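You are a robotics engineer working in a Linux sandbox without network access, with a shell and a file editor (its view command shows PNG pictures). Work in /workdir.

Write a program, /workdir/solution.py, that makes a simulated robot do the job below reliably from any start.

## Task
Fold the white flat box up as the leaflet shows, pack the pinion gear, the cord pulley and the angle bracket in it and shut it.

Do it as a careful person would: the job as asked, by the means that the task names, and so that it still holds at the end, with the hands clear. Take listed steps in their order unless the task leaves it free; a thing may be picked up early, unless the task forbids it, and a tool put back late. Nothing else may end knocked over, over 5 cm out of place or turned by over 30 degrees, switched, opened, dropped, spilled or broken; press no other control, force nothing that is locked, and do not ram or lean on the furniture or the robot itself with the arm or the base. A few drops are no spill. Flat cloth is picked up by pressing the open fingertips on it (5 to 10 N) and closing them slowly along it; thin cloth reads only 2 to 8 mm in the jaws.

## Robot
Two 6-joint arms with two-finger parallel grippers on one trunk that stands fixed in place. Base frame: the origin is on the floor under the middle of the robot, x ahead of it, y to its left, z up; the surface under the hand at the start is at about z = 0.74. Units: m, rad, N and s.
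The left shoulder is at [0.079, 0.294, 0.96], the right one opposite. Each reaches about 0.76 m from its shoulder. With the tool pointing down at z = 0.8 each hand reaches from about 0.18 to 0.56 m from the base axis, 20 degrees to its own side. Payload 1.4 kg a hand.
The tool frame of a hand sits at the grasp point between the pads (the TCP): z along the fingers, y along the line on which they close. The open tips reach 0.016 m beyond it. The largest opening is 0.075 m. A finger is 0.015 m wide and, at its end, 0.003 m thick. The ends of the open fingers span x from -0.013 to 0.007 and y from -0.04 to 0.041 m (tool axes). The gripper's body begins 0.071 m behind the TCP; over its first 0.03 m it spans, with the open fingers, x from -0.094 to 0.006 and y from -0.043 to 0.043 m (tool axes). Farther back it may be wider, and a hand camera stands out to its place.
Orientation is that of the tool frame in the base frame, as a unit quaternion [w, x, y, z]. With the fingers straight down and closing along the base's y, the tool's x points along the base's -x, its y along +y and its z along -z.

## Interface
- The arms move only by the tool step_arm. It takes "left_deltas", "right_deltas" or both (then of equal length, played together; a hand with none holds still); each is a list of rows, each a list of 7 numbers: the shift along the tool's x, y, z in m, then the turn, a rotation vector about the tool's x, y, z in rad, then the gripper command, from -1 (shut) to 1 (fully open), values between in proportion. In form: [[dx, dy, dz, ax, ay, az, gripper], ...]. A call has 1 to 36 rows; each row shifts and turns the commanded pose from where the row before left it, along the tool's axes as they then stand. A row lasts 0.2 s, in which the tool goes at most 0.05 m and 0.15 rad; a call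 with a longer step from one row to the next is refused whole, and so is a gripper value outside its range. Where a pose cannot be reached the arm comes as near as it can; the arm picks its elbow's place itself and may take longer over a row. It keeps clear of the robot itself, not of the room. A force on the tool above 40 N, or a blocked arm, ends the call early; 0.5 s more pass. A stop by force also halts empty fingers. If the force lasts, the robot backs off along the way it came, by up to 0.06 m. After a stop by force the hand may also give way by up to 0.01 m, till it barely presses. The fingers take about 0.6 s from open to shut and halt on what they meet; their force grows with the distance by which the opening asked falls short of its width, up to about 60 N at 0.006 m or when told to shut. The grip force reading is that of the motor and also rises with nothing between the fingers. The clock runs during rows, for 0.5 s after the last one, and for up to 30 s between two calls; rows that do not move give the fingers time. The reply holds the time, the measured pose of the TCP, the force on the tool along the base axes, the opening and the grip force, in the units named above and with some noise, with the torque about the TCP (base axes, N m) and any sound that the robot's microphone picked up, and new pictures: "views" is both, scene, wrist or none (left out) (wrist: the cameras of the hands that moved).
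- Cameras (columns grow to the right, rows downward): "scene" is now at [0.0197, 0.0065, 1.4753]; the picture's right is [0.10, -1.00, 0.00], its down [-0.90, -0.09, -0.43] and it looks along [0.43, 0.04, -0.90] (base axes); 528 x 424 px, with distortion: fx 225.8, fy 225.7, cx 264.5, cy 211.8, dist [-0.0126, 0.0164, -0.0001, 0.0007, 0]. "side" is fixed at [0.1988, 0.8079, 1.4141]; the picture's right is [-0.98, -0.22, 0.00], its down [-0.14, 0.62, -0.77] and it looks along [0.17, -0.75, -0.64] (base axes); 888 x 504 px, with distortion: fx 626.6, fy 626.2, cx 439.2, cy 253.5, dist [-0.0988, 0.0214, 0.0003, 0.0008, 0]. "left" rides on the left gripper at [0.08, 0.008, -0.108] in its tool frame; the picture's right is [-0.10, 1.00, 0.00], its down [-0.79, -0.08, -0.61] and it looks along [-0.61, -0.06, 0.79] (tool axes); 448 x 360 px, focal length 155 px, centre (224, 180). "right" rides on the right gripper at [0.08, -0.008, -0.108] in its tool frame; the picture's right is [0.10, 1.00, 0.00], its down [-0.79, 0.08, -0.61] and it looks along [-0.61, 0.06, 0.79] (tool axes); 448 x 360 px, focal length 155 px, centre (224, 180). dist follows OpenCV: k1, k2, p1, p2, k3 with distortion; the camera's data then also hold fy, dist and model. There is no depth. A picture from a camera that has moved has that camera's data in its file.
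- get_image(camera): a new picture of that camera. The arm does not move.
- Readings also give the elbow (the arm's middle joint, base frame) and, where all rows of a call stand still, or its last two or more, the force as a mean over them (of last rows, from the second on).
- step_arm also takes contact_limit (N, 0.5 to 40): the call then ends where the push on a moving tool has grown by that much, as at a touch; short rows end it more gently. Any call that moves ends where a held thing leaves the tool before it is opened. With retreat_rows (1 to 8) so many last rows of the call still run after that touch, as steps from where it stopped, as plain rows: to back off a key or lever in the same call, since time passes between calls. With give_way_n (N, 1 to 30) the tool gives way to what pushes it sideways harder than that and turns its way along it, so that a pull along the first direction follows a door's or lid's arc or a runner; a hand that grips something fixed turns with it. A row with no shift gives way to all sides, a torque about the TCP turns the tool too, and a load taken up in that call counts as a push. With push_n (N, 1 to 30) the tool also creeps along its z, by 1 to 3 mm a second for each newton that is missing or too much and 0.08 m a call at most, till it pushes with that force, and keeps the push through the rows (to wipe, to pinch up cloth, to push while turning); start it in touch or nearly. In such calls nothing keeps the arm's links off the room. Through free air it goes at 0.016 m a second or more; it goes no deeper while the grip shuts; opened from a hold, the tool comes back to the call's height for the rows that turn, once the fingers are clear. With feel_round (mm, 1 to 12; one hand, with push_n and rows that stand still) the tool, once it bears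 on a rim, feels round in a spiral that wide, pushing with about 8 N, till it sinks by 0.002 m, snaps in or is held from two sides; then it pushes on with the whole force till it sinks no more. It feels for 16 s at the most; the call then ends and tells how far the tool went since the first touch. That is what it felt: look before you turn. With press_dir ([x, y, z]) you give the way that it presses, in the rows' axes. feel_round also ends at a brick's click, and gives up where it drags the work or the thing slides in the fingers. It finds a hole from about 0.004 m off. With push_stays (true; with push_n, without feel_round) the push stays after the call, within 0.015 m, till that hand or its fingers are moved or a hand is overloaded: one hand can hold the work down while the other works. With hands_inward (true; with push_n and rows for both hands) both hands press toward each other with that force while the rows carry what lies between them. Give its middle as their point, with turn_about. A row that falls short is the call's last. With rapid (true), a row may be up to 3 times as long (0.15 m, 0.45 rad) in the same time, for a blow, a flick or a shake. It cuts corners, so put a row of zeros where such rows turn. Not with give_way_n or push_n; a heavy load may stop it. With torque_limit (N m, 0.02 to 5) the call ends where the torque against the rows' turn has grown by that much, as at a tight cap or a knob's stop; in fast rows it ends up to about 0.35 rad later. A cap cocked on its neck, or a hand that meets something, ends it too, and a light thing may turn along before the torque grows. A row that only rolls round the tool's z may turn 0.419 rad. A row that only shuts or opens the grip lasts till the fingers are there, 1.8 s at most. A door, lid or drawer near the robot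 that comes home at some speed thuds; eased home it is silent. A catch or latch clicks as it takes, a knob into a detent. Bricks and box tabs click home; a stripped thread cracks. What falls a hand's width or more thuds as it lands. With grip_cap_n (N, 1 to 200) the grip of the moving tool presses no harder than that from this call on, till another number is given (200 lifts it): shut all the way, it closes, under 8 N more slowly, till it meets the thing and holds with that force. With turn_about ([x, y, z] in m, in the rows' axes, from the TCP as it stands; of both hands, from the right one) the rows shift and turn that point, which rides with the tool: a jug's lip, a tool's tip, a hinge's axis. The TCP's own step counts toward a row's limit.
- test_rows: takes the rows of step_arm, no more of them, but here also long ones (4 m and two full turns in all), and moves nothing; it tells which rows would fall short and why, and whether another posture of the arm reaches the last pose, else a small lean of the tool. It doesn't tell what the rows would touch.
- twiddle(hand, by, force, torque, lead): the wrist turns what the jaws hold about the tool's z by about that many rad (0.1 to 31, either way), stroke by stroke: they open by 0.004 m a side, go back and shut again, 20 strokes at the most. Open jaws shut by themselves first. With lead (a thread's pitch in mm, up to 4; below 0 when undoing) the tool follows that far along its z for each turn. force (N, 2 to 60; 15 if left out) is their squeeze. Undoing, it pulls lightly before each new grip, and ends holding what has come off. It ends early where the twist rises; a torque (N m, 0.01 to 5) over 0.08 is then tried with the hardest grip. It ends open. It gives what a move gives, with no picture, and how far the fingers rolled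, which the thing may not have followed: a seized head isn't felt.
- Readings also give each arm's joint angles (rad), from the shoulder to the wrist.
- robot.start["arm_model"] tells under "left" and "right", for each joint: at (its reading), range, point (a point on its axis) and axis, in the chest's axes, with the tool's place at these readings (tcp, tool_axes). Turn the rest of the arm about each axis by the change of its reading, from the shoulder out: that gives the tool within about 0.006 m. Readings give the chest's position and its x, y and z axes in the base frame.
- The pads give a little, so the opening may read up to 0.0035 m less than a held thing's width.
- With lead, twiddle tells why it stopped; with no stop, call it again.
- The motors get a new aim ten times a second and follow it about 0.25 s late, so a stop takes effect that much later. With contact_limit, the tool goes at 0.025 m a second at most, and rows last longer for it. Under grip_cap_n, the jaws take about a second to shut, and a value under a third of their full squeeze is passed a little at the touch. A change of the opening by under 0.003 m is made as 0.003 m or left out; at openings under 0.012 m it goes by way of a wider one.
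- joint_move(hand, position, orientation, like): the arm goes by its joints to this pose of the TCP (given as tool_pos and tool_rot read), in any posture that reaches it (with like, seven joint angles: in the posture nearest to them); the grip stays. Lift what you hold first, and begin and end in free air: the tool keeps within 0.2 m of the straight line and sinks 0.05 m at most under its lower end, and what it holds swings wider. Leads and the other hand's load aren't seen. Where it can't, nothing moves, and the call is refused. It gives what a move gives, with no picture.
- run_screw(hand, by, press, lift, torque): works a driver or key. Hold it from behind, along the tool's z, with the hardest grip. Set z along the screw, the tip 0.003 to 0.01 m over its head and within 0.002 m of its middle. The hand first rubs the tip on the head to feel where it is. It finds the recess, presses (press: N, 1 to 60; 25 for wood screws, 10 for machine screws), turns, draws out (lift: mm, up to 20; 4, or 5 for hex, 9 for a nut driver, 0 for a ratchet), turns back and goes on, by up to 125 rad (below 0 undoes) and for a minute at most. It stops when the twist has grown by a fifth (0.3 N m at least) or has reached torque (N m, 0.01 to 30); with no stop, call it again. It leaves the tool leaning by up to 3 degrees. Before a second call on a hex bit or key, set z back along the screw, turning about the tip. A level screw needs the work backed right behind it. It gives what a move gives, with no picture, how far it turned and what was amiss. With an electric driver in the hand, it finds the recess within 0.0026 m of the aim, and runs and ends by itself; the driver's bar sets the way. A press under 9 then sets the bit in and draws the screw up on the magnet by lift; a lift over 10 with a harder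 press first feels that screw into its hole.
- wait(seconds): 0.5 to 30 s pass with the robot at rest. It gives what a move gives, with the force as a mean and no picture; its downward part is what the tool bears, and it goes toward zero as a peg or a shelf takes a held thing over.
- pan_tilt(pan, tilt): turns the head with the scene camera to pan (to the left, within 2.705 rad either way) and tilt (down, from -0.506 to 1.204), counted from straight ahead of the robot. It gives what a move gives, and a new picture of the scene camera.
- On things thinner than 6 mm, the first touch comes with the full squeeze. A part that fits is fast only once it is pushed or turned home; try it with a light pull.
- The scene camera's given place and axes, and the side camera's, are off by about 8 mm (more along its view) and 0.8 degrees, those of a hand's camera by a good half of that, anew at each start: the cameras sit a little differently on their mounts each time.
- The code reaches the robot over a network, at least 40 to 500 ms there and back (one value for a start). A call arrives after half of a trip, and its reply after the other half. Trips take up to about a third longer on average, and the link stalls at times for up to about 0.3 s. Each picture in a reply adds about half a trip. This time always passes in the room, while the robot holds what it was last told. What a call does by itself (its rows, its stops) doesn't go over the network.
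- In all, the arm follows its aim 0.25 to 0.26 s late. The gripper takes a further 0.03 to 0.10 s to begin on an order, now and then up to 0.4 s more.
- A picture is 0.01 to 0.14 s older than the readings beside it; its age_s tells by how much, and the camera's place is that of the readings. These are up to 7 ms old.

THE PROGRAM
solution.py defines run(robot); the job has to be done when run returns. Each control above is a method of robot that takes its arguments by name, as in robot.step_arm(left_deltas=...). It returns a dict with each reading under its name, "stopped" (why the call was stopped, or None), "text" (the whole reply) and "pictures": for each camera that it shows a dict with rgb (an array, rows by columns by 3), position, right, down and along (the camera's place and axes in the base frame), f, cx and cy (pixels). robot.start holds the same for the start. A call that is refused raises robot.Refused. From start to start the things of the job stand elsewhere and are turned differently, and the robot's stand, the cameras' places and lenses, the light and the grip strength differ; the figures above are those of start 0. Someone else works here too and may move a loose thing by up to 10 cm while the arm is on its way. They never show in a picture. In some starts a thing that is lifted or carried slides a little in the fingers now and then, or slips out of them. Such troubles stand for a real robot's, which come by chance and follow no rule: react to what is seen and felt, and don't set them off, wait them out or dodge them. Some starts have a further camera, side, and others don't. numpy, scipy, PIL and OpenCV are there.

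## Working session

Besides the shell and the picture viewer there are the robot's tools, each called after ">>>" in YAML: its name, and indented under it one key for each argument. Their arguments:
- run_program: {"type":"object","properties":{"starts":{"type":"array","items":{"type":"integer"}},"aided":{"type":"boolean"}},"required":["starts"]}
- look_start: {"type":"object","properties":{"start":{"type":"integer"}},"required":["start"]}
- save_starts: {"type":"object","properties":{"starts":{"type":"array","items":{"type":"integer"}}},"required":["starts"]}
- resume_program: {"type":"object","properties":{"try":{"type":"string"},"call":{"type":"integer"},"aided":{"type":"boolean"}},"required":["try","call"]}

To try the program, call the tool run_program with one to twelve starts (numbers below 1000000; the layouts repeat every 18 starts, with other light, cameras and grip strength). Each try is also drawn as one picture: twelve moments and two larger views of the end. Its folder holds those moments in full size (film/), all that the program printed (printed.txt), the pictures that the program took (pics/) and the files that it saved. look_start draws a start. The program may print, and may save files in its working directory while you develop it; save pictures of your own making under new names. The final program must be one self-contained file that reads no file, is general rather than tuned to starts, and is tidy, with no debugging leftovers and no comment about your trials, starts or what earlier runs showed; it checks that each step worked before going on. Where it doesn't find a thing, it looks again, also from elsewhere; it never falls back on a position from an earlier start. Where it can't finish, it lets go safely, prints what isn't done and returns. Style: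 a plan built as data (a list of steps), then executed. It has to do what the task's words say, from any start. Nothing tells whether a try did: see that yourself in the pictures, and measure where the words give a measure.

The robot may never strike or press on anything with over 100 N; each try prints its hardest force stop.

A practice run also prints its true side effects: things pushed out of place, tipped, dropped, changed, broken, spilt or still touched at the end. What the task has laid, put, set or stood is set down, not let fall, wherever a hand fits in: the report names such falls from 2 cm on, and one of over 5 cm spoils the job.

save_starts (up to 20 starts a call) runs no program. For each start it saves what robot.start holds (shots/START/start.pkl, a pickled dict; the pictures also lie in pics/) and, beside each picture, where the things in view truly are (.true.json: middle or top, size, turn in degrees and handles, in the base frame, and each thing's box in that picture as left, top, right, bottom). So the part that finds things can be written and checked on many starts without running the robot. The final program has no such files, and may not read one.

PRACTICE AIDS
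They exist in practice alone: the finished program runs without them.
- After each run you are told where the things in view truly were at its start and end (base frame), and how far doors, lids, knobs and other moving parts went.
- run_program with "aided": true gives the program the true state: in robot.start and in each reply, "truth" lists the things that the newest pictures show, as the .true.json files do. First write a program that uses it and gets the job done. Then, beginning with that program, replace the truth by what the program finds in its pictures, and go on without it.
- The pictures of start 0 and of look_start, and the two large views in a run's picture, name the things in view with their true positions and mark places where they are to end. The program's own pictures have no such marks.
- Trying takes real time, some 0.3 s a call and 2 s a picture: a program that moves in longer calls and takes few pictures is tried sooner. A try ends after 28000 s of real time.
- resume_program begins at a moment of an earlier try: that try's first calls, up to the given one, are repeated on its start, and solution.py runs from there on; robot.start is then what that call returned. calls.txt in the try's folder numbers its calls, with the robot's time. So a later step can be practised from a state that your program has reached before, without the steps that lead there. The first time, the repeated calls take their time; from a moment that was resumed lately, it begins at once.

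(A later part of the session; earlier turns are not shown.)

```bash
cd /workdir; cat src/a_geo.py src/b_box.py src/c_arm.py
```

```text
"""Folds a flat mailer box, packs three printed parts in it and shuts it.

PLAN, at the end of the file, lists the steps. A Kalman filter follows the box, its
hinge angles and the errors of the arms and cameras through the pictures.

Box frame: the origin is the middle of the base, u runs to the right, v toward the lid,
z up. Lengths in this frame are in mm and angles in degrees; the robot's are in m and rad.
"""
import copy
import math
import re
from collections import namedtuple
from dataclasses import dataclass, field, replace

import cv2
import numpy as np
from scipy.spatial import ConvexHull
from scipy.spatial.transform import Rotation

MM = 1e-3
TABLE = 0.74
UP = np.array([0.0, 0.0, 1.0])
HANDS = ('left', 'right')
OTHER = {'left': 'right', 'right': 'left'}
SIGN = {'left': -1, 'right': 1}
norm = np.linalg.norm


class Trouble(Exception):
    """A step did not work."""


# ---------------------------------------------------------------- geometry

def sin(degrees):
    return math.sin(math.radians(degrees))


def cos(degrees):
    return math.cos(math.radians(degrees))


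def wrap(degrees):
    return (degrees + 180) % 360 - 180


def cross(a, b):
    a, b = np.asarray(a).T, np.asarray(b).T
    return np.array([a[1] * b[2] - a[2] * b[1], a[2] * b[0] - a[0] * b[2], a[0] * b[1] - a[1] * b[0]]).T


def dot(a, b):
    return (a * b).sum(-1)


def unit(vectors):
    return vectors / (norm(vectors, axis=-1, keepdims=True) + 1e-12)


def rotation(vector):
    return cv2.Rodrigues(np.array(vector, float))[0]


def rotation_vector(matrix):
    skew = np.array([matrix[2, 1] - matrix[1, 2], matrix[0, 2] - matrix[2, 0], matrix[1, 0] - matrix[0, 1]]) / 2
    sine, cosine = math.sqrt(skew @ skew), (matrix.trace() - 1) / 2
    if cosine < -0.9:
        return Rotation.from_matrix(matrix).as_rotvec()
    return skew * (math.atan2(sine, cosine) / sine if sine > 1e-9 else 1)


def about_x(degrees):
    return rotation([math.radians(degrees), 0, 0])


def about_y(degrees):
    return rotation([0, math.radians(degrees), 0])


def about_z(degrees):
    return rotation([0, 0, math.radians(degrees)])


def squared_up(columns):
    return Rotation.from_matrix(np.array(columns, float).T).as_matrix()


def block(xs, ys, zs):
    return [(x, y, z) for x in xs for y in ys for z in zs]


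def box_frame(pose):
    """Origin and axes of the box frame for a pose (x, y, yaw)."""
    return np.array([pose[0], pose[1], TABLE]), about_z(pose[2])


@dataclass
class Camera:
    """A camera with OpenCV's lens model; the columns of axes are right, down and along."""
    lens: dict
    position: np.ndarray
    axes: np.ndarray

    def depth(self, points):
        return (points - self.position) @ self.axes[:, 2]

    def project(self, points):
        local = (np.asarray(points) - self.position) @ self.axes
        depth = np.maximum(local[..., 2], 0.005)
        x, y = local[..., 0] / depth, local[..., 1] / depth
        k1, k2, p1, p2, k3 = self.lens.get('dist', np.zeros(5))
        r2 = np.minimum(x * x + y * y, 3)
        swell = 1 + r2 * (k1 + r2 * (k2 + r2 * k3))
        x, y = (x * swell + 2 * p1 * x * y + p2 * (r2 + 2 * x * x),
                y * swell + 2 * p2 * x * y + p1 * (r2 + 2 * y * y))
        focus = self.lens['f']
        return np.stack([focus * x + self.lens['cx'], self.lens.get('fy', focus) * y + self.lens['cy']], -1)

    def on_level(self, pixels, height):
        """Where the rays through pixels meet a level plane; far away for rays that do not."""
        focus = self.lens['f']
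        inner = np.array([[focus, 0, self.lens['cx']], [0, self.lens.get('fy', focus), self.lens['cy']], [0, 0, 1]])
        flat = cv2.undistortPoints(np.array(pixels, float).reshape(-1, 1, 2), inner,
                                   np.array(self.lens.get('dist', np.zeros(5)), float))[:, 0]
        return self.through(self.position + np.c_[flat, np.ones(len(flat))] @ self.axes.T, height)

    def through(self, points, height):
        rays = points - self.position
        return self.position + rays * (height - self.position[2]) / np.minimum(rays[..., 2:], -1e-4)

    def nudged(self, change):
        return Camera(self.lens, self.position + change[:3], rotation(change[3:6]) @ self.axes)


# ---------------------------------------------------------------- the box

HALF_CARD = 1.4
Panel = namedtuple('Panel', 'parent hinge outward corners')


def cut_pattern():
    """The blank's panels, each with the one it hangs on, a point of its hinge and its outline."""
    def whole(half):
        return half + [(-u, v) for u, v in half[::-1]]

    tabbed = [(30, -140), (31, -143), (64, -143), (65, -140), (81, -140), (83.5, -106.5)]
    panels = {
        'base': Panel(None, (0, 0), (0, 0), whole([(86.5, -62.5), (86.5, 62.5)])),
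        'front wall': Panel('base', (0, -62.5), (0, -1), whole([(87, -100), (87, -62.5)])),
        'wall top': Panel('front wall', (0, -100), (0, -1), whole([(83.5, -106.5), (83.5, -100)])),
        'inner wall': Panel('wall top', (0, -106.5), (0, -1), whole(tabbed)),
        'back wall': Panel('base', (0, 62.5), (0, 1), whole([(87, 62.5), (87, 100)])),
        'lid': Panel('back wall', (0, 100), (0, 1), whole([(83, 100), (83, 216)])),
        'lid flap': Panel('lid', (0, 216), (0, 1), whole([(78, 216), (66, 244.5)]))}
    side = [(86.5, -59.5), (124, -59.5), (124, 59.5), (86.5, 59.5)]
    ear = [(90, 59.5), (121.5, 59.5), (121.5, 86), (112, 105), (90, 105)]
    wing = [(82, 107), (95, 113.5), (104.5, 125.5), (111, 139), (111, 197.5), (82, 208)]
    for half, k in SIGN.items():
        panels[f'{half} side'] = Panel('base', (86.5 * k, 0), (k, 0), [(k * u, v) for u, v in side][::k])
        panels[f'{half} lid wing'] = Panel('lid', (82 * k, 0), (k, 0), [(k * u, v) for u, v in wing][::k])
        for end, j in (('back', 1), ('front', -1)):
            corners = [(k * u, j * v) for u, v in ear][::k * j]
            panels[f'{half} {end} ear'] = Panel(f'{half} side', (0, 59.5 * j), (0, j), corners)
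    return panels


PANELS = cut_pattern()
NAMES = list(PANELS)
HINGES = NAMES[1:]


def hinge_axis(name):
    du, dv = PANELS[name].outward
    return np.array([dv, -du, 0.0])


def fold(name, angles):
    """Turn and shift that take a panel's points on the flat blank to the box frame."""
    panel = PANELS[name]
    if panel.parent is None:
        return np.eye(3), HALF_CARD * UP
    turn, shift = fold(panel.parent, angles)
    bend = rotation(math.radians(angles.get(name, 0)) * hinge_axis(name))
    hinge = np.array([*panel.hinge, 0.0])
    return turn @ bend, shift + turn @ (hinge - bend @ hinge)


def lineage(name):
    return [name] + lineage(PANELS[name].parent) if name else []


class Blank:
    """The flat blank as a map of its panels, 2 cells a mm, and as points along their edges."""

    def __init__(self):
        self.cells = np.zeros((1040, 1040), np.uint8)
        points, outward, owner = [], [], []
        for i, panel in enumerate(PANELS.values()):
            corners = np.array(panel.corners, float)
            cv2.fillPoly(self.cells, [np.int32(corners * 2 + 520)], i + 1)
            for a, b in zip(corners, np.roll(corners, -1, 0)):
                along, count = unit(b - a), int((norm(b - a) - 3) / 4)
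                for k in range(count):
                    points.append([*((a + b) / 2 + along * 4 * (k - (count - 1) / 2)), 0])
                    outward.append([along[1], -along[0], 0])
                    owner.append(i)
        self.points, self.outward, self.owner = np.array(points), np.array(outward), np.array(owner)
        beyond = self.panel_at(self.points + 1.5 * self.outward)
        self.carries = np.array([[hinge in lineage(name) for hinge in HINGES] for name in NAMES])
        self.creased = np.array([j >= 0 and (PANELS[NAMES[i]].parent == NAMES[j] or PANELS[NAMES[j]].parent == NAMES[i])
                                 for i, j in zip(self.owner, beyond)])

    def panel_at(self, flat):
        cell = np.clip(flat[..., :2] * 2 + 520.5, 0, 1039).astype(int)
        return self.cells[cell[..., 1], cell[..., 0]].astype(int) - 1


BLANK = Blank()


class Shape:
    """The box as it lies in the room, for a pose and its hinge angles."""

    def __init__(self, pose, angles):
        self.origin, axes = box_frame(pose)
        folds = [fold(name, angles) for name in NAMES]
        self.turn = np.array([axes @ turn for turn, _ in folds])
        self.shift = np.array([self.origin + axes @ shift * MM for _, shift in folds])

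    def outlines(self):
        return [np.array(panel.corners) * MM @ turn[:, :2].T + shift
                for panel, turn, shift in zip(PANELS.values(), self.turn, self.shift)]

    def edges(self):
        """The edge points, with their outward directions and their panels' normals."""
        turn = self.turn[BLANK.owner]
        points = np.einsum('nij,nj->ni', turn, BLANK.points * MM) + self.shift[BLANK.owner]
        return points, np.einsum('nij,nj->ni', turn, BLANK.outward), turn[:, :, 2]

    def first_hit(self, eye, points):
        """How far behind each point the ray from the eye first meets card; inf where it does not."""
        rays = points - eye
        start = np.einsum('pi,pij->pj', eye - self.shift, self.turn)[:, None]
        way = rays @ self.turn
        share = -start[..., 2] / np.where(abs(way[..., 2]) < 1e-9, 1e-9, way[..., 2])
        met = BLANK.panel_at((start + share[..., None] * way) / MM) == np.arange(len(NAMES))[:, None]
        return (np.where(met & (share > 0), share, np.inf).min(0) - 1) * norm(rays, axis=1)

    def in_slot(self, points):
        u, v, _ = ((points - self.origin) @ self.turn[0] / MM).T
        return (abs(abs(u) - 47.5) < 21) & (abs(v + 54.8) < 5)

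    def rates(self, points, owner, directions):
        """How far points move along directions per unit of x, y, yaw and each hinge angle."""
        turn, shift = self.turn[1:], self.shift[1:]
        axes = np.array([t @ hinge_axis(name) for t, name in zip(turn, HINGES)])
        pivots = shift + np.array([t[:, :2] @ PANELS[name].hinge for t, name in zip(turn, HINGES)]) * MM
        bends = cross(points, directions) @ axes.T - directions @ cross(axes, pivots).T
        yaw = cross(points - self.origin, directions)[:, 2]
        return np.c_[directions[:, :2], np.radians(yaw), np.radians(bends) * BLANK.carries[owner]]


# ---------------------------------------------------------------- the arms

OPEN = 0.075
TIP = np.array([0, 0, 0.0165])
JOINTS = [0, 1, 3, 4, 5, 6]
STIFFNESS = np.array([80, 80, 80, 10, 10, 10.0])
FRICTION = np.radians([0.25, 0.95, 0.65, 0.55, 0.55, 0.45])
SAG = np.radians([0, 0.07, 0.1, 0.8, 1.0, 0])
GIVE = 0.55 * SAG
MASSES = np.array([1.47, 0.98, 0.47, 0.4, 0.6])
MOUNT = {'left': (np.array([0.08, 0.008, -0.108]), rotation([-0.4975, -0.548, 1.6016])),
         'right': (np.array([0.08, -0.008, -0.108]), rotation([-0.5335, -0.4835, 1.4152]))}
SQUARE = -90


def upright(face=0, lean=0, pitch=0):
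    """Axes of a tool that points down, in the box frame.

    The fingers flare toward +v, turned by face; the hand's top leans along the line
    on which they close by lean, and toward the flare by pitch.
    """
    return about_z(face) @ about_y(lean) @ about_x(-pitch) @ about_z(90) @ np.diag([-1.0, 1, -1])


def pointing(along, flare):
    """Axes of a tool whose fingers point along one direction and flare toward another."""
    z = unit(np.array(along, float))
    x = -unit(flare - z * (z @ flare))
    return np.c_[x, cross(z, x), z]


def hand_pieces(opening):
    """The hand as convex pieces in the tool frame: two fingers, body, motor and camera."""
    pieces, half = [], opening / MM / 2
    for k in (-1, 1):
        sections = ((-4, 2.5, 16.5), (-24, 7, -7), (-90, 24, -45), (-94, 24, -71))
        pieces.append([p for x, thick, z in sections for p in block((x, 6), (k * half, k * (half + thick)), (z,))])
    pieces += [block((-94, 6), (-46, 46), (-101, -68)), block((-76, -12), (-32, 32), (-215, -101)),
               block((72, 98), (-19, 19), (-128, -102))]
    return [np.array(piece) * MM for piece in pieces]


def finger(offset):
    """The spot on the line through the fingertips that lies so many mm along the tool's y."""
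    return TIP + [0, offset * MM, 0]


@dataclass
class Aim:
    """Where a point of the tool is to be, with the tool's axes, its opening and the force to exert.

    spot is that point in tool axes; the force acts at lever from it. A free aim is
    reached by the joints' shortest way, any other in a straight line.
    """
    place: np.ndarray
    axes: np.ndarray
    grip: float = None
    force: np.ndarray = (0, 0, 0)
    spot: np.ndarray = field(default_factory=TIP.copy)
    lever: np.ndarray = (0, 0, 0)
    free: bool = False

    def __post_init__(self):
        for name in ('place', 'force', 'spot', 'lever'):
            setattr(self, name, np.array(getattr(self, name), float))

    def but(self, **changes):
        return replace(self, **changes)

    def moved(self, shift, **changes):
        return replace(self, place=self.place + shift, **changes)

    def eased(self, shift=0):
        return self.moved(shift, force=(0, 0, 0), free=False)

    @property
    def tcp(self):
        return self.place - self.axes @ self.spot

    def clearance(self, points):
        """How far the hand stays from the nearest of some points."""
        local = (points - self.tcp) @ self.axes
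        facets = (ConvexHull(piece).equations for piece in hand_pieces(self.grip))
        return min((local @ planes[:, :3].T + planes[:, 3]).max(1).min(initial=1) for planes in facets)

    def closes_on(self, other):
        """Whether one finger stays put while the other closes in."""
        return self.spot[1] * other.spot[1] > 0 and 0 < other.grip < self.grip

    def toward(self, other, share):
        def mix(a, b):
            return a + (b - a) * share

        start = self
        if not np.allclose(self.spot[::2], other.spot[::2]) or self.spot[1] * other.spot[1] <= 0:
            start = self.but(place=self.tcp + self.axes @ other.spot, spot=other.spot)
        return Aim(mix(start.place, other.place),
                   self.axes @ rotation(rotation_vector(self.axes.T @ other.axes) * share),
                   mix(self.grip, other.grip) if other.grip > 0 else 0, mix(self.force, other.force),
                   mix(start.spot, other.spot), mix(self.lever, other.lever))


class Chain:
    """An arm's six joints as the robot describes them."""

    def __init__(self, model, chest, chest_axes):
        self.zero = np.array(model['at'])[JOINTS]
        self.limits = np.array(model['range'])[JOINTS]
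        self.points = np.array(model['point'])[JOINTS] @ chest_axes.T + chest
        self.axes = unit(np.array(model['axis'])[JOINTS]) @ chest_axes.T
        self.tcp = chest_axes @ model['tcp'] + chest
        self.tool = chest_axes @ squared_up(model['tool_axes'])

    def frames(self, joints):
        """Place and axes of the tool, and a point and the axis of each joint."""
        turn, shift, points, axes = np.eye(3), np.zeros(3), [], []
        for point, axis, angle in zip(self.points, self.axes, joints - self.zero):
            points.append(turn @ point + shift)
            axes.append(turn @ axis)
            turn = turn @ rotation(axis * angle)
            shift = points[-1] - turn @ point
        return turn @ self.tcp + shift, turn @ self.tool, np.array(points), np.array(axes)

    def pose(self, joints):
        return self.frames(joints)[:2]

    def jacobian(self, joints, spot=(0, 0, 0)):
        tcp, tool, points, axes = self.frames(joints)
        return np.vstack([cross(axes, tcp + tool @ spot - points).T, axes.T])

    def reach(self, tcp, tool, joints):
        """Joint angles for a pose, searched from the given ones, and whether they were found."""
        for _ in range(40):
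            place, turn, points, axes = self.frames(joints)
            error = np.r_[tcp - place, 0.2 * rotation_vector(tool @ turn.T)]
            if norm(error) < 1e-5:
                break
            rates = np.vstack([cross(axes, place - points).T, 0.2 * axes.T])
            step = np.linalg.solve(rates.T @ rates + 1e-5 * np.eye(6), rates.T @ error)
            joints = joints + step * min(1, 0.4 / abs(step).max())
        return joints, norm(error) < 1e-3

    def weight(self, joints):
        """The torques that the arm's own weight puts on its joints."""
        tcp, tool, points, axes = self.frames(joints)
        middles = np.vstack([(points[1:4] + points[2:5]) / 2, points[5], tcp + tool @ [-0.044, 0, -0.08]])
        levers = np.array([MASSES[max(j - 1, 0):] @ (middles[max(j - 1, 0):] - points[j]) for j in range(6)])
        return dot(axes, cross(levers, -9.81 * UP))


class Arm:
    """One soft arm: where its tool truly is, and the commands that bring it to an aim.

    errors holds the joints' offsets, the shift and turn of the camera's mount and the
    joints' extra sag under weight; the tracker estimates them.
    """

    def __init__(self, hand, reply):
        self.hand = hand
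        self.chain = Chain(reply['arm_model'][hand], np.array(reply['chest position']), squared_up(reply['chest axes']))
        self.errors = np.zeros(18)
        self.friction = np.c_[FRICTION, np.zeros(6)]
        self.friction_doubt = np.array([np.diag([0.3 * f, 0.4 * f]) ** 2 for f in FRICTION])
        self.read(reply)
        self.restart(OPEN)

    def read(self, reply):
        joints = np.array(reply[f'{self.hand}_joint angles'])[JOINTS]
        rates = self.chain.jacobian(joints)[:3]
        miss = np.array(reply[f'{self.hand}_tool_pos']) - self.chain.pose(joints)[0]
        self.joints = joints + rates.T @ np.linalg.solve(rates @ rates.T + 0.03 * np.eye(3), miss)
        self.width = reply[f'{self.hand}_grip_width']

    def restart(self, grip):
        """Takes the present reading as the command, as the robot does after a stop."""
        self.wanted = self.sent = self.joints
        self.command = self.chain.pose(self.joints)
        self.heading = np.zeros(6)
        tcp, axes = self.chain.pose(self.joints + self.slack(self.joints))
        self.aim = Aim(tcp + axes @ TIP, axes, grip)

    def slack(self, joints):
        return self.errors[:6] + (SAG + self.errors[12:]) * self.chain.weight(joints)

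    def load(self):
        """The joint torques beyond friction."""
        lag = self.sent - self.joints - self.friction[:, 1]
        return STIFFNESS * (lag - np.clip(lag, -self.friction[:, 0], self.friction[:, 0]))

    def true_joints(self):
        return self.joints + self.slack(self.joints) - GIVE * self.load()

    def true_place(self):
        tcp, axes = self.chain.pose(self.true_joints())
        return tcp + axes @ self.aim.spot

    def rates(self, spot):
        """How a point of the tool shifts and turns with each of the errors."""
        joints = self.chain.jacobian(self.true_joints(), spot)
        return np.c_[joints, np.zeros((6, 6)), joints * self.chain.weight(self.joints)]

    def camera(self, lens):
        """The hand's camera, and how it shifts and turns with each of the errors."""
        tcp, axes = self.chain.pose(self.true_joints())
        spot, turn = MOUNT[self.hand]
        spot = spot + self.errors[6:9]
        rates = self.rates(spot)
        rates[:3, 6:9] = rates[3:, 9:12] = axes
        return Camera(lens, tcp + axes @ spot, axes @ rotation(self.errors[9:12]) @ turn), rates

    def solve(self, aim, seed=None):
        """Joint angles for an aim, and how far they stay from the limits (-1: out of reach)."""
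        chain = self.chain
        if seed is None:
            dx, dy, _ = aim.tcp - chain.points[0]
            seed = np.array([math.atan2(dy, dx) * np.sign(chain.axes[0, 2]), 0.6, 1.3, 1.0, 1.57, 0])
            _, tool, _, axes = chain.frames(seed)
            seed[5] = np.clip(np.sign(axes[5] @ tool[:, 2]) * rotation_vector(tool.T @ aim.axes)[2], -2, 2)
        joints, found = chain.reach(aim.tcp, aim.axes, seed + self.slack(seed))
        joints = joints - self.slack(joints - self.errors[:6])
        return joints, min(*(joints - chain.limits[:, 0]), *(chain.limits[:, 1] - joints)) if found else -1

    def reachable(self, aims):
        """The aims up to the first one that is out of reach."""
        joints = self.wanted
        for i, aim in enumerate(aims):
            joints, margin = self.solve(aim, joints)
            if margin < 0.05:
                return aims[:i]
        return aims

    def row(self, joints, aim):
        """The next row of step_arm: leads the joints by their friction and by the force asked."""
        moment = cross(aim.axes @ aim.spot + aim.lever, aim.force)
        torques = self.chain.jacobian(joints).T @ np.r_[aim.force, moment]
        joints = joints + GIVE * torques
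        grip = self.aim.grip if self.aim.closes_on(aim) else aim.grip
        self.heading = np.clip(self.heading + (joints - self.wanted) / math.radians(0.08), -1, 1)
        self.aim, self.wanted = aim, joints
        self.sent = joints + self.heading * self.friction[:, 0] + self.friction[:, 1] + torques / STIFFNESS
        (tcp, axes), (last_tcp, last_axes) = self.chain.pose(self.sent), self.command
        shift, turn = last_axes.T @ (tcp - last_tcp), rotation_vector(last_axes.T @ axes)
        share = min(1, 0.049 / (norm(shift) + 1e-9), 0.147 / (norm(turn) + 1e-9))
        self.command = last_tcp + last_axes @ shift * share, last_axes @ rotation(turn * share)
        return np.r_[shift * share, turn * share, np.clip(2 * grip / OPEN - 1, -1, 1)].tolist()

    def learn_friction(self, before):
        """Refines each joint's friction from where a move through free air came to rest."""
        moved = self.joints - before
        for j, (doubt, friction) in enumerate(zip(self.friction_doubt, self.friction)):
            doubt += np.diag([0.03, 0.1]) * friction[0] ** 2 * min(1, 0.15 + norm(moved))
            lag, rates = self.wanted[j] - self.joints[j], np.array([self.heading[j], 1])
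            if abs(self.heading[j]) < 0.9 or (abs(moved[j]) < 0.001 and lag * self.heading[j] < 0):
                continue
            gain = doubt @ rates / (rates @ doubt @ rates + (0.15 * friction[0]) ** 2)
            friction += gain * lag
            friction[0] = np.clip(friction[0], 0.002, 0.04)
            doubt -= np.outer(gain, rates @ doubt)


class Rig:
    """Moves both arms through lists of aims."""

    def __init__(self, robot):
        self.robot = robot
        self.arms = {hand: Arm(hand, robot.start) for hand in HANDS}
        self.clicks = 0

    def call(self, control, **arguments):
        reply = getattr(self.robot, control)(**arguments)
        self.clicks += sum(line.count('click') for line in reply['text'].splitlines() if line.startswith('heard'))
        for hand, arm in self.arms.items():
            if f'{hand}_joint angles' in reply:
                arm.read(reply)
        return reply

    def wait(self, seconds):
        self.call('wait', seconds=seconds)

    def solved(self, hand, aim, seed):
        joints, margin = self.arms[hand].solve(aim, seed)
        if margin < 0.04:
            raise Trouble(f'the {hand} hand cannot reach {np.round(aim.place, 3)}')
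        return joints

    def rows_needed(self, hand, joints, start, goal, speed, turn):
        if goal.free:
            way = np.linspace(joints, self.solved(hand, goal, None), 7)
            poses = [self.arms[hand].chain.pose(q) for q in way]
            return max(6 * max(norm(p - q) / 0.04, norm(rotation_vector(a.T @ b)) / 0.125)
                       for (p, a), (q, b) in zip(poses, poses[1:]))
        length, angle = norm(goal.tcp - start.tcp), norm(rotation_vector(start.axes.T @ goal.axes))
        push = norm((goal.force - start.force) * [1, 1, 0.4])
        return max(length / speed, angle / turn, push / 1.5, (length + 0.005 * push) / 0.04,
                   (angle + 0.02 * push) / 0.135, (start.grip - goal.grip) / 0.004 * start.closes_on(goal))

    def path(self, ways, speed, turn):
        """For each row, the number of the aim that it leads to and each hand's joint angles and aim."""
        rows = [(0, {hand: (self.arms[hand].wanted, self.arms[hand].aim) for hand in ways})]
        for i in range(max(map(len, ways.values()))):
            starts, goals = rows[-1][1], {}
            for hand, way in ways.items():
                start = starts[hand][1]
                goal = way[i] if i < len(way) and way[i] else start.but(free=False)
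                goals[hand] = goal.but(grip=start.grip) if goal.grip is None else goal
            count = math.ceil(max(1, *(self.rows_needed(hand, *starts[hand], goal, speed, turn) - 1e-6
                                       for hand, goal in goals.items())))
            ends = {hand: self.solved(hand, goal, None) for hand, goal in goals.items() if goal.free}
            for share in np.arange(1, count + 1) / count:
                row = {}
                for hand, (joints, start) in starts.items():
                    aim = start.toward(goals[hand], share)
                    if hand in ends:
                        row[hand] = joints + (ends[hand] - joints) * share, aim
                    else:
                        row[hand] = self.solved(hand, aim, rows[-1][1][hand][0]), aim
                rows.append((i, row))
        return rows[1:]

    def move(self, ways, speed=0.025, turn=0.075, rest=1, touch=False, cap=None):
        """Plays an aim, or a list of aims, for each hand; the hands reach their aims together.

        None holds still for a row. speed and turn are per row, rest is the number of still
        rows at the end, touch tells that a hand bears on something, and cap limits the grip.
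        """
        ways = {hand: way if isinstance(way, list) else [way] for hand, way in ways.items()}
        for _ in range(6):
            rows = self.path(ways, speed, turn)
            ways = self.play(ways, rows + rows[-1:] * rest, touch, cap)
            if not ways:
                return
        raise Trouble('the arms were stopped again and again')

    def work(self, ways, **options):
        self.move(ways, touch=True, **options)

    def play(self, ways, rows, touch, cap):
        """Sends rows; returns what is left of the ways if card slipping from the jaws ends them early."""
        for first in range(0, len(rows), 36):
            part, before = rows[first:first + 36], {hand: self.arms[hand].joints for hand in ways}
            arguments = {f'{hand}_deltas': [self.arms[hand].row(*row[hand]) for _, row in part] for hand in ways}
            reply = self.call('step_arm', **arguments, **({'grip_cap_n': cap} if cap else {}))
            if reply['stopped']:
                number = re.search(r'stopped in row (\d+)', reply['text'])
                index, row = part[min(int(number[1]), len(part)) - 1 if number else 0]
                aims = {hand: row[hand][1] if hand in row else arm.aim for hand, arm in self.arms.items()}
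                for hand, arm in self.arms.items():
                    arm.restart(aims[hand].grip)
                if 'left the tool' not in reply['text']:
                    raise Trouble(f"an arm was stopped: {reply['stopped']}")
                return {hand: [aim] + ways.get(hand, [])[index:] for hand, aim in aims.items()
                        if hand in ways or aim.force.any()}
            if 'out of reach' in reply['text']:
                self.anchor(ways)
                raise Trouble('an arm fell short of its aim')
            for hand in ways:
                if not touch and not self.arms[hand].aim.force.any():
                    self.arms[hand].learn_friction(before[hand])
        return None

    def anchor(self, hands):
        """Sets the robot's command to where the arms are, after rows that it did not follow."""
        for hand in hands:
            arm = self.arms[hand]
            joints = arm.joints
            tcp, axes = arm.chain.pose(joints)
            try:
                self.call('joint_move', hand=hand, position=tcp.tolist(), like=np.insert(joints, 2, 0).tolist(),
                          orientation=np.roll(Rotation.from_matrix(axes).as_quat(), 1).tolist())
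            except self.robot.Refused:
                pass
            arm.joints = joints
            arm.restart(arm.aim.grip)

    def shut_jaws(self, hand, cap):
        arm = self.arms[hand]
        arm.aim = arm.aim.but(grip=0)
        self.call('step_arm', grip_cap_n=cap, **{f'{hand}_deltas': [[0.0] * 6 + [-1.0]] * 2})
        return arm.width
```

```bash
cd /workdir; cat src/f_job.py src/g_parts.py
```

```text
# ---------------------------------------------------------------- the robot at the box

FACING = (0.358, 0.0, SQUARE)
SIDEWAYS = (0.37, -0.03, 0.0)
CARD = 3
PLATFORM = np.array(block(np.linspace(0.08, 0.16, 9), np.arange(-0.5, 0.5, 0.008), np.linspace(0.8, 0.855, 6)))
LOOKOUTS = [(0.36, 0.16, 0), (0.3, 0.15, 70), (0.42, 0.38, -30)]
SIGHTS = [((20, 30, 113), upright(30)), ((75, 30, 76), upright(0, 35)), ((50, 0, 75), upright(80, 0, -20)),
          ((30, 40, 64), upright(20, 0, 5)), ((60, 20, 74), upright(10, 15, -10))]


def home(hand):
    return Aim([0.3, -0.29 * SIGN[hand], 0.93], about_z(SQUARE) @ upright(), free=True)


class Job(Rig):
    """The arms, with what is known of the box and the parts and of what the hands hold."""

    def __init__(self, robot):
        super().__init__(robot)
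        self.eye = Tracker(self)
        self.parts = {}
        self.picked = None
        self.clasped = None

    def at(self, place, axes, grip, force=(0, 0, 0), spot=TIP, side=1, pose=None, **more):
        """An aim given in the box frame; side -1 mirrors it to the box's left half."""
        origin, frame = box_frame(self.eye.pose if pose is None else pose)
        frame, mirror = frame * [side, 1, 1], np.array([1, side, 1])
        return Aim(origin + frame @ place * MM, frame @ axes * mirror, grip * MM, frame @ force, spot * mirror, **more)

    def on(self, panel, angles, place, axes, *rest, **more):
        """An aim given on the flat blank and carried along with a panel."""
        turn, shift = fold(panel, angles)
        return self.at(turn @ place + shift, turn @ axes, *rest, **more)

    def in_box(self, point):
        origin, frame = box_frame(self.eye.pose)
        return (point - origin) @ frame / MM

    def tipped(self, aim, v, degrees):
        """An aim carried round a line on the table that runs along u; positive lifts the lid's end."""
        origin, frame = box_frame(self.eye.pose)
        pivot, turn = origin + frame[:, 1] * v * MM, rotation(frame[:, 0] * math.radians(degrees))
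        return aim.but(place=pivot + turn @ (aim.place - pivot), axes=turn @ aim.axes)

    def rise(self, hand, height=0.075):
        aim = self.arms[hand].aim
        return aim.eased(UP * max(0, TABLE + height - aim.place[2]))

    def over(self, hand, aim, height=0.075):
        """Up from where the hand is, and across to above an aim."""
        return [self.rise(hand, height), aim.eased(UP * max(0, TABLE + height - aim.place[2])).but(free=True)]

    def away(self, *hands):
        ways = {hand: [self.rise(hand), home(hand)] for hand in hands or HANDS
                if norm(self.arms[hand].aim.place - home(hand).place) > 0.02}
        if ways:
            self.work(ways, speed=0.03)

    def glance(self, camera, slid=0.003, rough=False):
        """Fits the box, which may have slid by so much, to a new picture; returns whether it was there."""
        self.eye.loosen(slid)
        return self.eye.follow(camera, *self.eye.view(camera), rough)

    def look(self, camera, slid=0.003, rough=False):
        if not self.glance(camera, slid, rough) and not self.glance('scene', slid, rough):
            raise Trouble('the box is not as it should be')

    def stands(self, hinge, least):
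        """Whether a hinge has been seen to stand at this angle or more."""
        return self.eye.angle(hinge) >= least and self.eye.spread(hinge) < 7

    def check(self, hinge, least):
        if not self.stands(hinge, least):
            raise Trouble(f'the {hinge} stands at {self.eye.angle(hinge):.0f} degrees')

    def check_grip(self, hand, thing, least=1, most=4.5):
        if not least <= self.arms[hand].width / MM <= most:
            raise Trouble(f'the {hand} hand does not have the {thing}')

    def vantages(self):
        """Cameras to search with, round after round; the hands go elsewhere between the rounds."""
        self.away()
        yield 'scene', *HANDS
        for x, y, face in LOOKOUTS:
            self.move({hand: Aim([x, -y * SIGN[hand], 0.95], about_z(SQUARE + face * SIGN[hand]) @ upright(), free=True)
                       for hand in HANDS})
            yield 'scene', *HANDS


def find_box(job):
    for cameras in job.vantages():
        for camera in cameras:
            if job.eye.locate(camera, *job.eye.view(camera), range(-180, 180, 6), (0.37, 0), 0.24):
                return
    raise Trouble('the box is not to be seen')


def find_box_again(job, slid):
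    """Looks for the box from the head, near where it should be and then anywhere."""
    job.away()
    job.eye.loosen(slid)
    view, picture = job.eye.view('scene')
    x, y, yaw = job.eye.pose
    if not (job.eye.follow('scene', view, picture, needed=0.75)
            or job.eye.locate('scene', view, picture, yaw + np.arange(-60, 61, 6), (x, y), 0.14)):
        find_box(job)


def calibrate(job, sights):
    """Learns each arm's errors from pictures of the blank, which must lie still meanwhile."""
    eye = job.eye
    x, y, _ = eye.pose
    known, seen = (eye.state.copy(), eye.doubt.copy()), dict.fromkeys(HANDS, 0)
    for hand in HANDS:
        stand = (np.clip(x, 0.33, 0.36), SIGN[hand] * np.clip(SIGN[hand] * y, -0.07, 0.01), SQUARE)
        for place, axes in sights:
            job.move({hand: job.at(place, axes, OPEN / MM, side=SIGN[hand], pose=stand, free=True),
                      OTHER[hand]: home(OTHER[hand])}, rest=2)
            view, picture = eye.view(hand)
            eye.sight_fingertips(hand, view)
            seen[hand] += eye.follow(hand, view, picture)
    job.away()
    if min(seen.values()) < len(sights) - 1 or not job.glance('scene', 0):
        eye.adopt(*known)
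        raise Trouble('the pictures of the blank do not agree')


# ---------------------------------------------------------------- moving the box

def pivot_of(pose):
    """The point on the table about which the box is turned."""
    return np.array(pose[:2]) + 0.048 * about_z(pose[2])[:2, 1]


def azimuth(hand, x, y):
    return math.degrees(math.atan2(y + 0.3 * SIGN[hand], x - 0.06))


def drag(job, goal):
    """Slides the flat blank toward a pose under two fingertips, which go farther since they slip."""
    def aim(hand, share, height=CARD):
        turn = 1.15 * np.clip(wrap(goal[2] - start[2]), -40, 40) * (share - 0.5)
        middle = pivot_of(start) + 1.15 * share * (pivot_of(goal) - pivot_of(start))
        x, y = middle - 0.08 * SIGN[hand] * about_z(turn)[:2, 1]
        outward = about_z(azimuth(hand, x, y))
        tilt = np.interp(math.hypot(x - 0.06, y + 0.3 * SIGN[hand]), [0.42, 0.56], [0, 32])
        axes = about_z(SQUARE + turn) @ upright(0, 4 * SIGN[hand], np.interp(x, [0.27, 0.33], [14, 0]))
        return Aim([x, y, TABLE + height * MM], outward @ about_y(-tilt) @ outward.T @ axes, 0)

    start = job.eye.pose
    job.move({hand: job.over(hand, aim(hand, 0), 0.06) for hand in HANDS})
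    job.look('right')
    start = job.eye.pose
    job.work({hand: [aim(hand, 0, 10), aim(hand, 0).but(force=-7 * UP)] for hand in HANDS})
    ways = {}
    for hand in HANDS:
        job.eye.feel(hand, CARD * MM)
        way = aim(hand, 1).place - aim(hand, 0).place
        force = 2.2 * way / (norm(way) + 0.003) - 4 * UP
        ways[hand] = [aim(hand, share).but(force=force) for share in np.linspace(0, 1, 5)]
        ways[hand] += [None, aim(hand, 1).but(force=-3 * UP)]
    job.work(ways, speed=0.014)
    yaw = start[2] + np.clip(wrap(goal[2] - start[2]), -40, 40)
    job.eye.expect_at((*(pivot_of(goal) - pivot_of((0, 0, yaw))), yaw))
    find_box_again(job, 0.012)


def side_pinch(job, hand, v, grip=0, u=106, pose=None):
    """The jaws astride a standing side, v mm from its middle."""
    toward = np.sign(v)
    axes = pointing((-cos(25), toward * sin(25), 0), (0, toward, 0))
    return job.on('right side', {'right side': 91}, (u, abs(v), 0), axes, grip, side=SIGN[hand], pose=pose)


def take_side(job, hand, v):
    job.move({hand: [job.rise(hand), side_pinch(job, hand, v, 32, 150).but(free=True)]})
    job.look(hand)
    job.move({hand: side_pinch(job, hand, v, 32)})
    job.work({hand: [side_pinch(job, hand, v, 12), side_pinch(job, hand, v), None]}, rest=2)
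    job.check_grip(hand, f'{hand} side')


def carry(job, goal):
    """Slides the box to a pose by its right side."""
    job.away('left')
    take_side(job, 'right', 15)
    start = job.eye.pose
    turn, poses = wrap(goal[2] - start[2]), []
    for share in np.linspace(0, 1, 7)[1:]:
        yaw, bow = start[2] + turn * share, [0.015 * sin(180 * share) * abs(turn) / 90, 0]
        middle = pivot_of(start) + (pivot_of(goal) - pivot_of(start)) * share - bow
        poses.append((*(middle - pivot_of((0, 0, yaw))), yaw))
    job.work({'right': [side_pinch(job, 'right', 15, pose=pose) for pose in poses]}, turn=0.1, rest=2)
    job.eye.expect_at(goal)
    job.work({'right': [side_pinch(job, 'right', 15, 25), None, side_pinch(job, 'right', 15, 25, 150)]})
    job.look('right')


def bring(job, goal, near, turned):
    """Moves the box until it lies within so many m and degrees of a pose."""
    for _ in range(7):
        pose = job.eye.pose
        if norm(pose[:2] - goal[:2]) < near and abs(wrap(pose[2] - goal[2])) < turned:
            return
        if job.eye.angle('right side') > 60:
            carry(job, goal)
        else:
            drag(job, goal)
    raise Trouble('the box does not come to its place')


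def hold(job, hand, place, axes, push, side=1, rough=False):
    """Pins the box to the table with shut fingertips; returns the aim that does so."""
    def aim(height, force=(0, 0, 0)):
        return job.at((*place, CARD + height), axes, 0, force, side=side)

    job.work({hand: job.over(hand, aim(0))})
    job.look(hand, 0.008, rough)
    job.work({hand: [aim(8), aim(0, -push * UP)]})
    job.eye.feel(hand, CARD * MM)
    return job.arms[hand].aim


def braced(held, aims, share):
    """The holding hand's aims, pushing back against a share of what the other hand pushes."""
    return [held.but(force=held.force - share * aim.force * [1, 1, 0]) for aim in aims]


# ---------------------------------------------------------------- handling the parts

WAITING_SPOTS = [(0.32, 0.36), (0.42, 0.36), (0.37, 0.44), (0.5, 0.39)]
PACKED_SPOTS = {'pinion gear': (-52, 14), 'cord pulley': (-10, -10), 'angle bracket': (39, 18)}
CARRYING, APPROACH = 0.049, 0.075
FAR_SIDE = np.array([(0.6 + z / 2, y, TABLE + z) for y in np.arange(-0.22, 0.3, 0.02) for z in np.arange(0.02, 0.2, 0.02)])


@dataclass
class Grasp:
    """A hand astride a part of a given width; its fingers flare toward face and lean that way by pitch."""
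    hand: str
    x: float
    y: float
    face: float
    pitch: float
    width: float

    def aim(self, height=0.0, play=None):
        """The aim at a height above the table, with the jaws shut or so much wider than the part."""
        back = (0.007 - height) * math.tan(math.radians(self.pitch))
        place = [self.x - back * cos(self.face), self.y - back * sin(self.face),
                 TABLE + height + 0.002 + 0.004 * abs(sin(self.pitch))]
        return Aim(place, about_z(SQUARE + self.face) @ upright(0, 0, self.pitch), self.width + play if play else 0)

    def lookout(self, height):
        """The aim above the part, moved out where the robot's platform would hide the part from the camera."""
        aim = self.aim(height, 0.022)
        camera = aim.tcp + aim.axes @ MOUNT[self.hand][0]
        return aim.moved([max(0, 0.2 + 1.5 * max(0, 0.2 - self.x) - camera[0]), 0, 0])

    def possible(self, job, obstacles, play):
        aims = self.aim(0, play), self.aim(CARRYING, play), self.aim(APPROACH, play)
        return (all(job.arms[self.hand].solve(aim)[1] > 0.1 and aim.clearance(PLATFORM) > 0.016 for aim in aims)
                and aims[0].clearance(obstacles) > 0.003)


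def survey(job, names):
    """Looks for parts from one place after another until each has been seen well."""
    found = {}
    for cameras in job.vantages():
        for camera in cameras:
            view, _ = job.eye.view(camera)
            for name in PARTS:
                seen = find_part(name, view)
                if seen and (name not in found or seen.match > found[name].match):
                    found[name] = seen
        if all(name in found and found[name].match > 0.7 for name in names):
            break
    job.parts = found
    for name in names:
        if name not in found:
            raise Trouble(f'the {name} is not to be seen')


def other_parts(job, name):
    return [np.array([seen.x, seen.y, TABLE]) for other, seen in job.parts.items() if other != name]


def obstacles_for(job, name):
    """Points on the other parts and on what stands up of the box."""
    edges = job.eye.shape().edges()[0]
    return np.vstack([edges[edges[:, 2] > TABLE + 0.008]]
                     + [place + np.array(disc(22, 22)) * MM for place in other_parts(job, name)])


def choose_grasp(job, name, pitches, last=None):
    """The handiest grasp that the part's place allows, preferring one like the last."""
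    part, (x, y, yaw, _), options = PARTS[name], job.parts[name], []
    for hand in HANDS:
        if part.is_round:
            grips = [(x, y, face, part.width, 0) for face in range(-90, 91, 15)]
        else:
            grips = [(x - 0.008 * cos(yaw), y - 0.008 * sin(yaw), wrap(yaw + turn + skew), part.width, abs(skew))
                     for turn in (0, 180) for skew in (0, -10, 10, -20, 20)]
            grips += [(x, y, wrap(yaw + turn), 0.0415, 25) for turn in (90, 270)]
            grips += [(x, y, face, 0.048, 70) for face in (0, -15, 15)]
        for *place, face, width, awkward in grips:
            for pitch in pitches:
                cost = abs(pitch) + 0.15 * abs(face - azimuth(hand, x, y) / 2) + awkward
                cost += 60 * (y * SIGN[hand] > 0)
                if last and (last.hand, last.pitch) == (hand, pitch) and abs(face - last.face) < 14:
                    cost -= 15
                options.append((cost, Grasp(hand, *place, face, pitch, width)))
    obstacles = obstacles_for(job, name)
    options.sort(key=lambda option: option[0])
    return next((grasp for avoided in (np.vstack([obstacles, FAR_SIDE]), obstacles)
                 for _, grasp in options if grasp.possible(job, avoided, 0.022)), None)


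def pick(job, name, pitches):
    """Looks at a part from just above it until it lies as expected, and takes it."""
    grasp = choose_grasp(job, name, pitches)
    for _ in range(4):
        if not grasp:
            raise Trouble(f'there is no way to take the {name}')
        hand = grasp.hand
        job.away(OTHER[hand])
        job.move({hand: job.over(hand, grasp.lookout(APPROACH)) + [grasp.lookout(CARRYING)]})
        seen = find_part(name, job.eye.view(hand)[0])
        if not seen:
            raise Trouble(f'the {name} is no longer there')
        job.parts[name] = seen
        last, grasp = grasp, choose_grasp(job, name, pitches, grasp)
        if (grasp and (grasp.hand, grasp.pitch) == (hand, last.pitch) and abs(grasp.face - last.face) < 25
                and math.hypot(grasp.x - last.x, grasp.y - last.y) < 0.02):
            break
    else:
        raise Trouble(f'the {name} does not keep still')
    job.move({hand: [grasp.aim(0.03, 0.022), grasp.aim(0, 0.022)]}, speed=0.02, rest=2)
    job.shut_jaws(hand, 20)
    job.check_grip(hand, name, 15, 53)
    job.picked = replace(grasp, width=job.arms[hand].width)
    return job.picked


def carry_over(job, name, start, goal, height):
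    """Lifts a part and takes it, level, to above its goal."""
    def between(share):
        x, y, face = (a + (b - a) * share for a, b in ((start.x, goal.x), (start.y, goal.y), (start.face, goal.face)))
        return replace(start, x=x, y=y, face=face).aim(height)

    job.work({start.hand: [between(share) for share in np.linspace(0, 1, 4)]}, turn=0.1)
    job.check_grip(start.hand, name, start.width / MM - 6, 53)


def set_down(job, grasp, floor=0.0):
    """Sets the held part on the table, or on a floor above it, and lifts the hand off."""
    hand = grasp.hand
    job.work({hand: [grasp.aim(floor + 0.012), grasp.aim(floor).but(force=-3 * UP)]}, speed=0.015)
    job.picked = None
    job.work({hand: [grasp.aim(floor, 0.012), None, grasp.aim(0.06, 0.012)]}, cap=200)


def is_packed(job, name):
    u, v, _ = job.in_box(np.array([*job.parts[name][:2], TABLE]))
    return abs(u) < 70 and -42 < v < 48


def park(job, name, anyway=False):
    """Sets a part aside where neither the blank nor the hands will sweep over it."""
    if name not in job.parts:
        survey(job, [name])
    if 0.29 < job.parts[name].x < 0.48 and abs(job.parts[name].y) > 0.32 and not anyway:
        return
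    grasp = pick(job, name, (0, 12, -12, 24, -24, 33, -33))
    taken = np.vstack([job.eye.shape().edges()[0], *other_parts(job, name)])[:, :2]
    goals = (replace(grasp, x=x, y=-y * SIGN[grasp.hand], face=face)
             for room in (0.08, 0.055) for x, y in WAITING_SPOTS for face in (0, 45, -45, 90, -90)
             if norm(taken - [x, -y * SIGN[grasp.hand]], axis=1).min() > room)
    obstacles = obstacles_for(job, name)
    goal = next((goal for goal in goals if goal.possible(job, obstacles, 0.012)), None)
    if not goal:
        raise Trouble(f'there is no room for the {name}')
    carry_over(job, name, grasp, goal, CARRYING if job.eye.angle('right side') > 20 else 0.034)
    set_down(job, goal)
    seen = find_part(name, job.eye.view(goal.hand)[0])
    if not seen or math.hypot(seen.x - goal.x, seen.y - goal.y) > 0.035:
        raise Trouble(f'the {name} is not where it was set')
    job.parts[name] = seen


def packed_spot(job, name, grasp):
    """The grasp that sets a part in the box, as near to its own spot as the others leave room for."""
    origin, frame = box_frame(job.eye.pose)
    spots = [PACKED_SPOTS[name]] + [(u, v) for u in range(-56, 45, 4) for v in range(-14, 23, 4)]
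    others, obstacles = other_parts(job, name), obstacles_for(job, name)
    for room in (0.045, 0.041):
        for spot in sorted(spots, key=lambda spot: math.dist(spot, PACKED_SPOTS[name])):
            place = origin + frame[:, :2] @ spot * MM
            goal = replace(grasp, x=place[0], y=place[1], face=wrap(job.eye.pose[2]))
            if (all(norm(place - other) > room for other in others)
                    and goal.aim(CARD * MM, 0.012).clearance(obstacles) > room - 0.044):
                return goal
    raise Trouble(f'there is no room for the {name} in the box')


def pack(job, name):
    if name not in job.parts:
        survey(job, [name])
    if is_packed(job, name):
        return
    bring(job, SIDEWAYS, 0.04, 20)
    if not choose_grasp(job, name, (0,)):
        park(job, name, anyway=True)
    grasp = pick(job, name, (0,))
    carry_over(job, name, grasp, packed_spot(job, name, grasp), CARRYING)
    job.look(grasp.hand)
    set_down(job, packed_spot(job, name, grasp), CARD * MM)
    job.parts.pop(name)
    seen = find_part(name, job.eye.view(grasp.hand)[0])
    if seen:
        job.parts[name] = seen
    if not seen or not is_packed(job, name):
        raise Trouble(f'the {name} is not in the box')
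```

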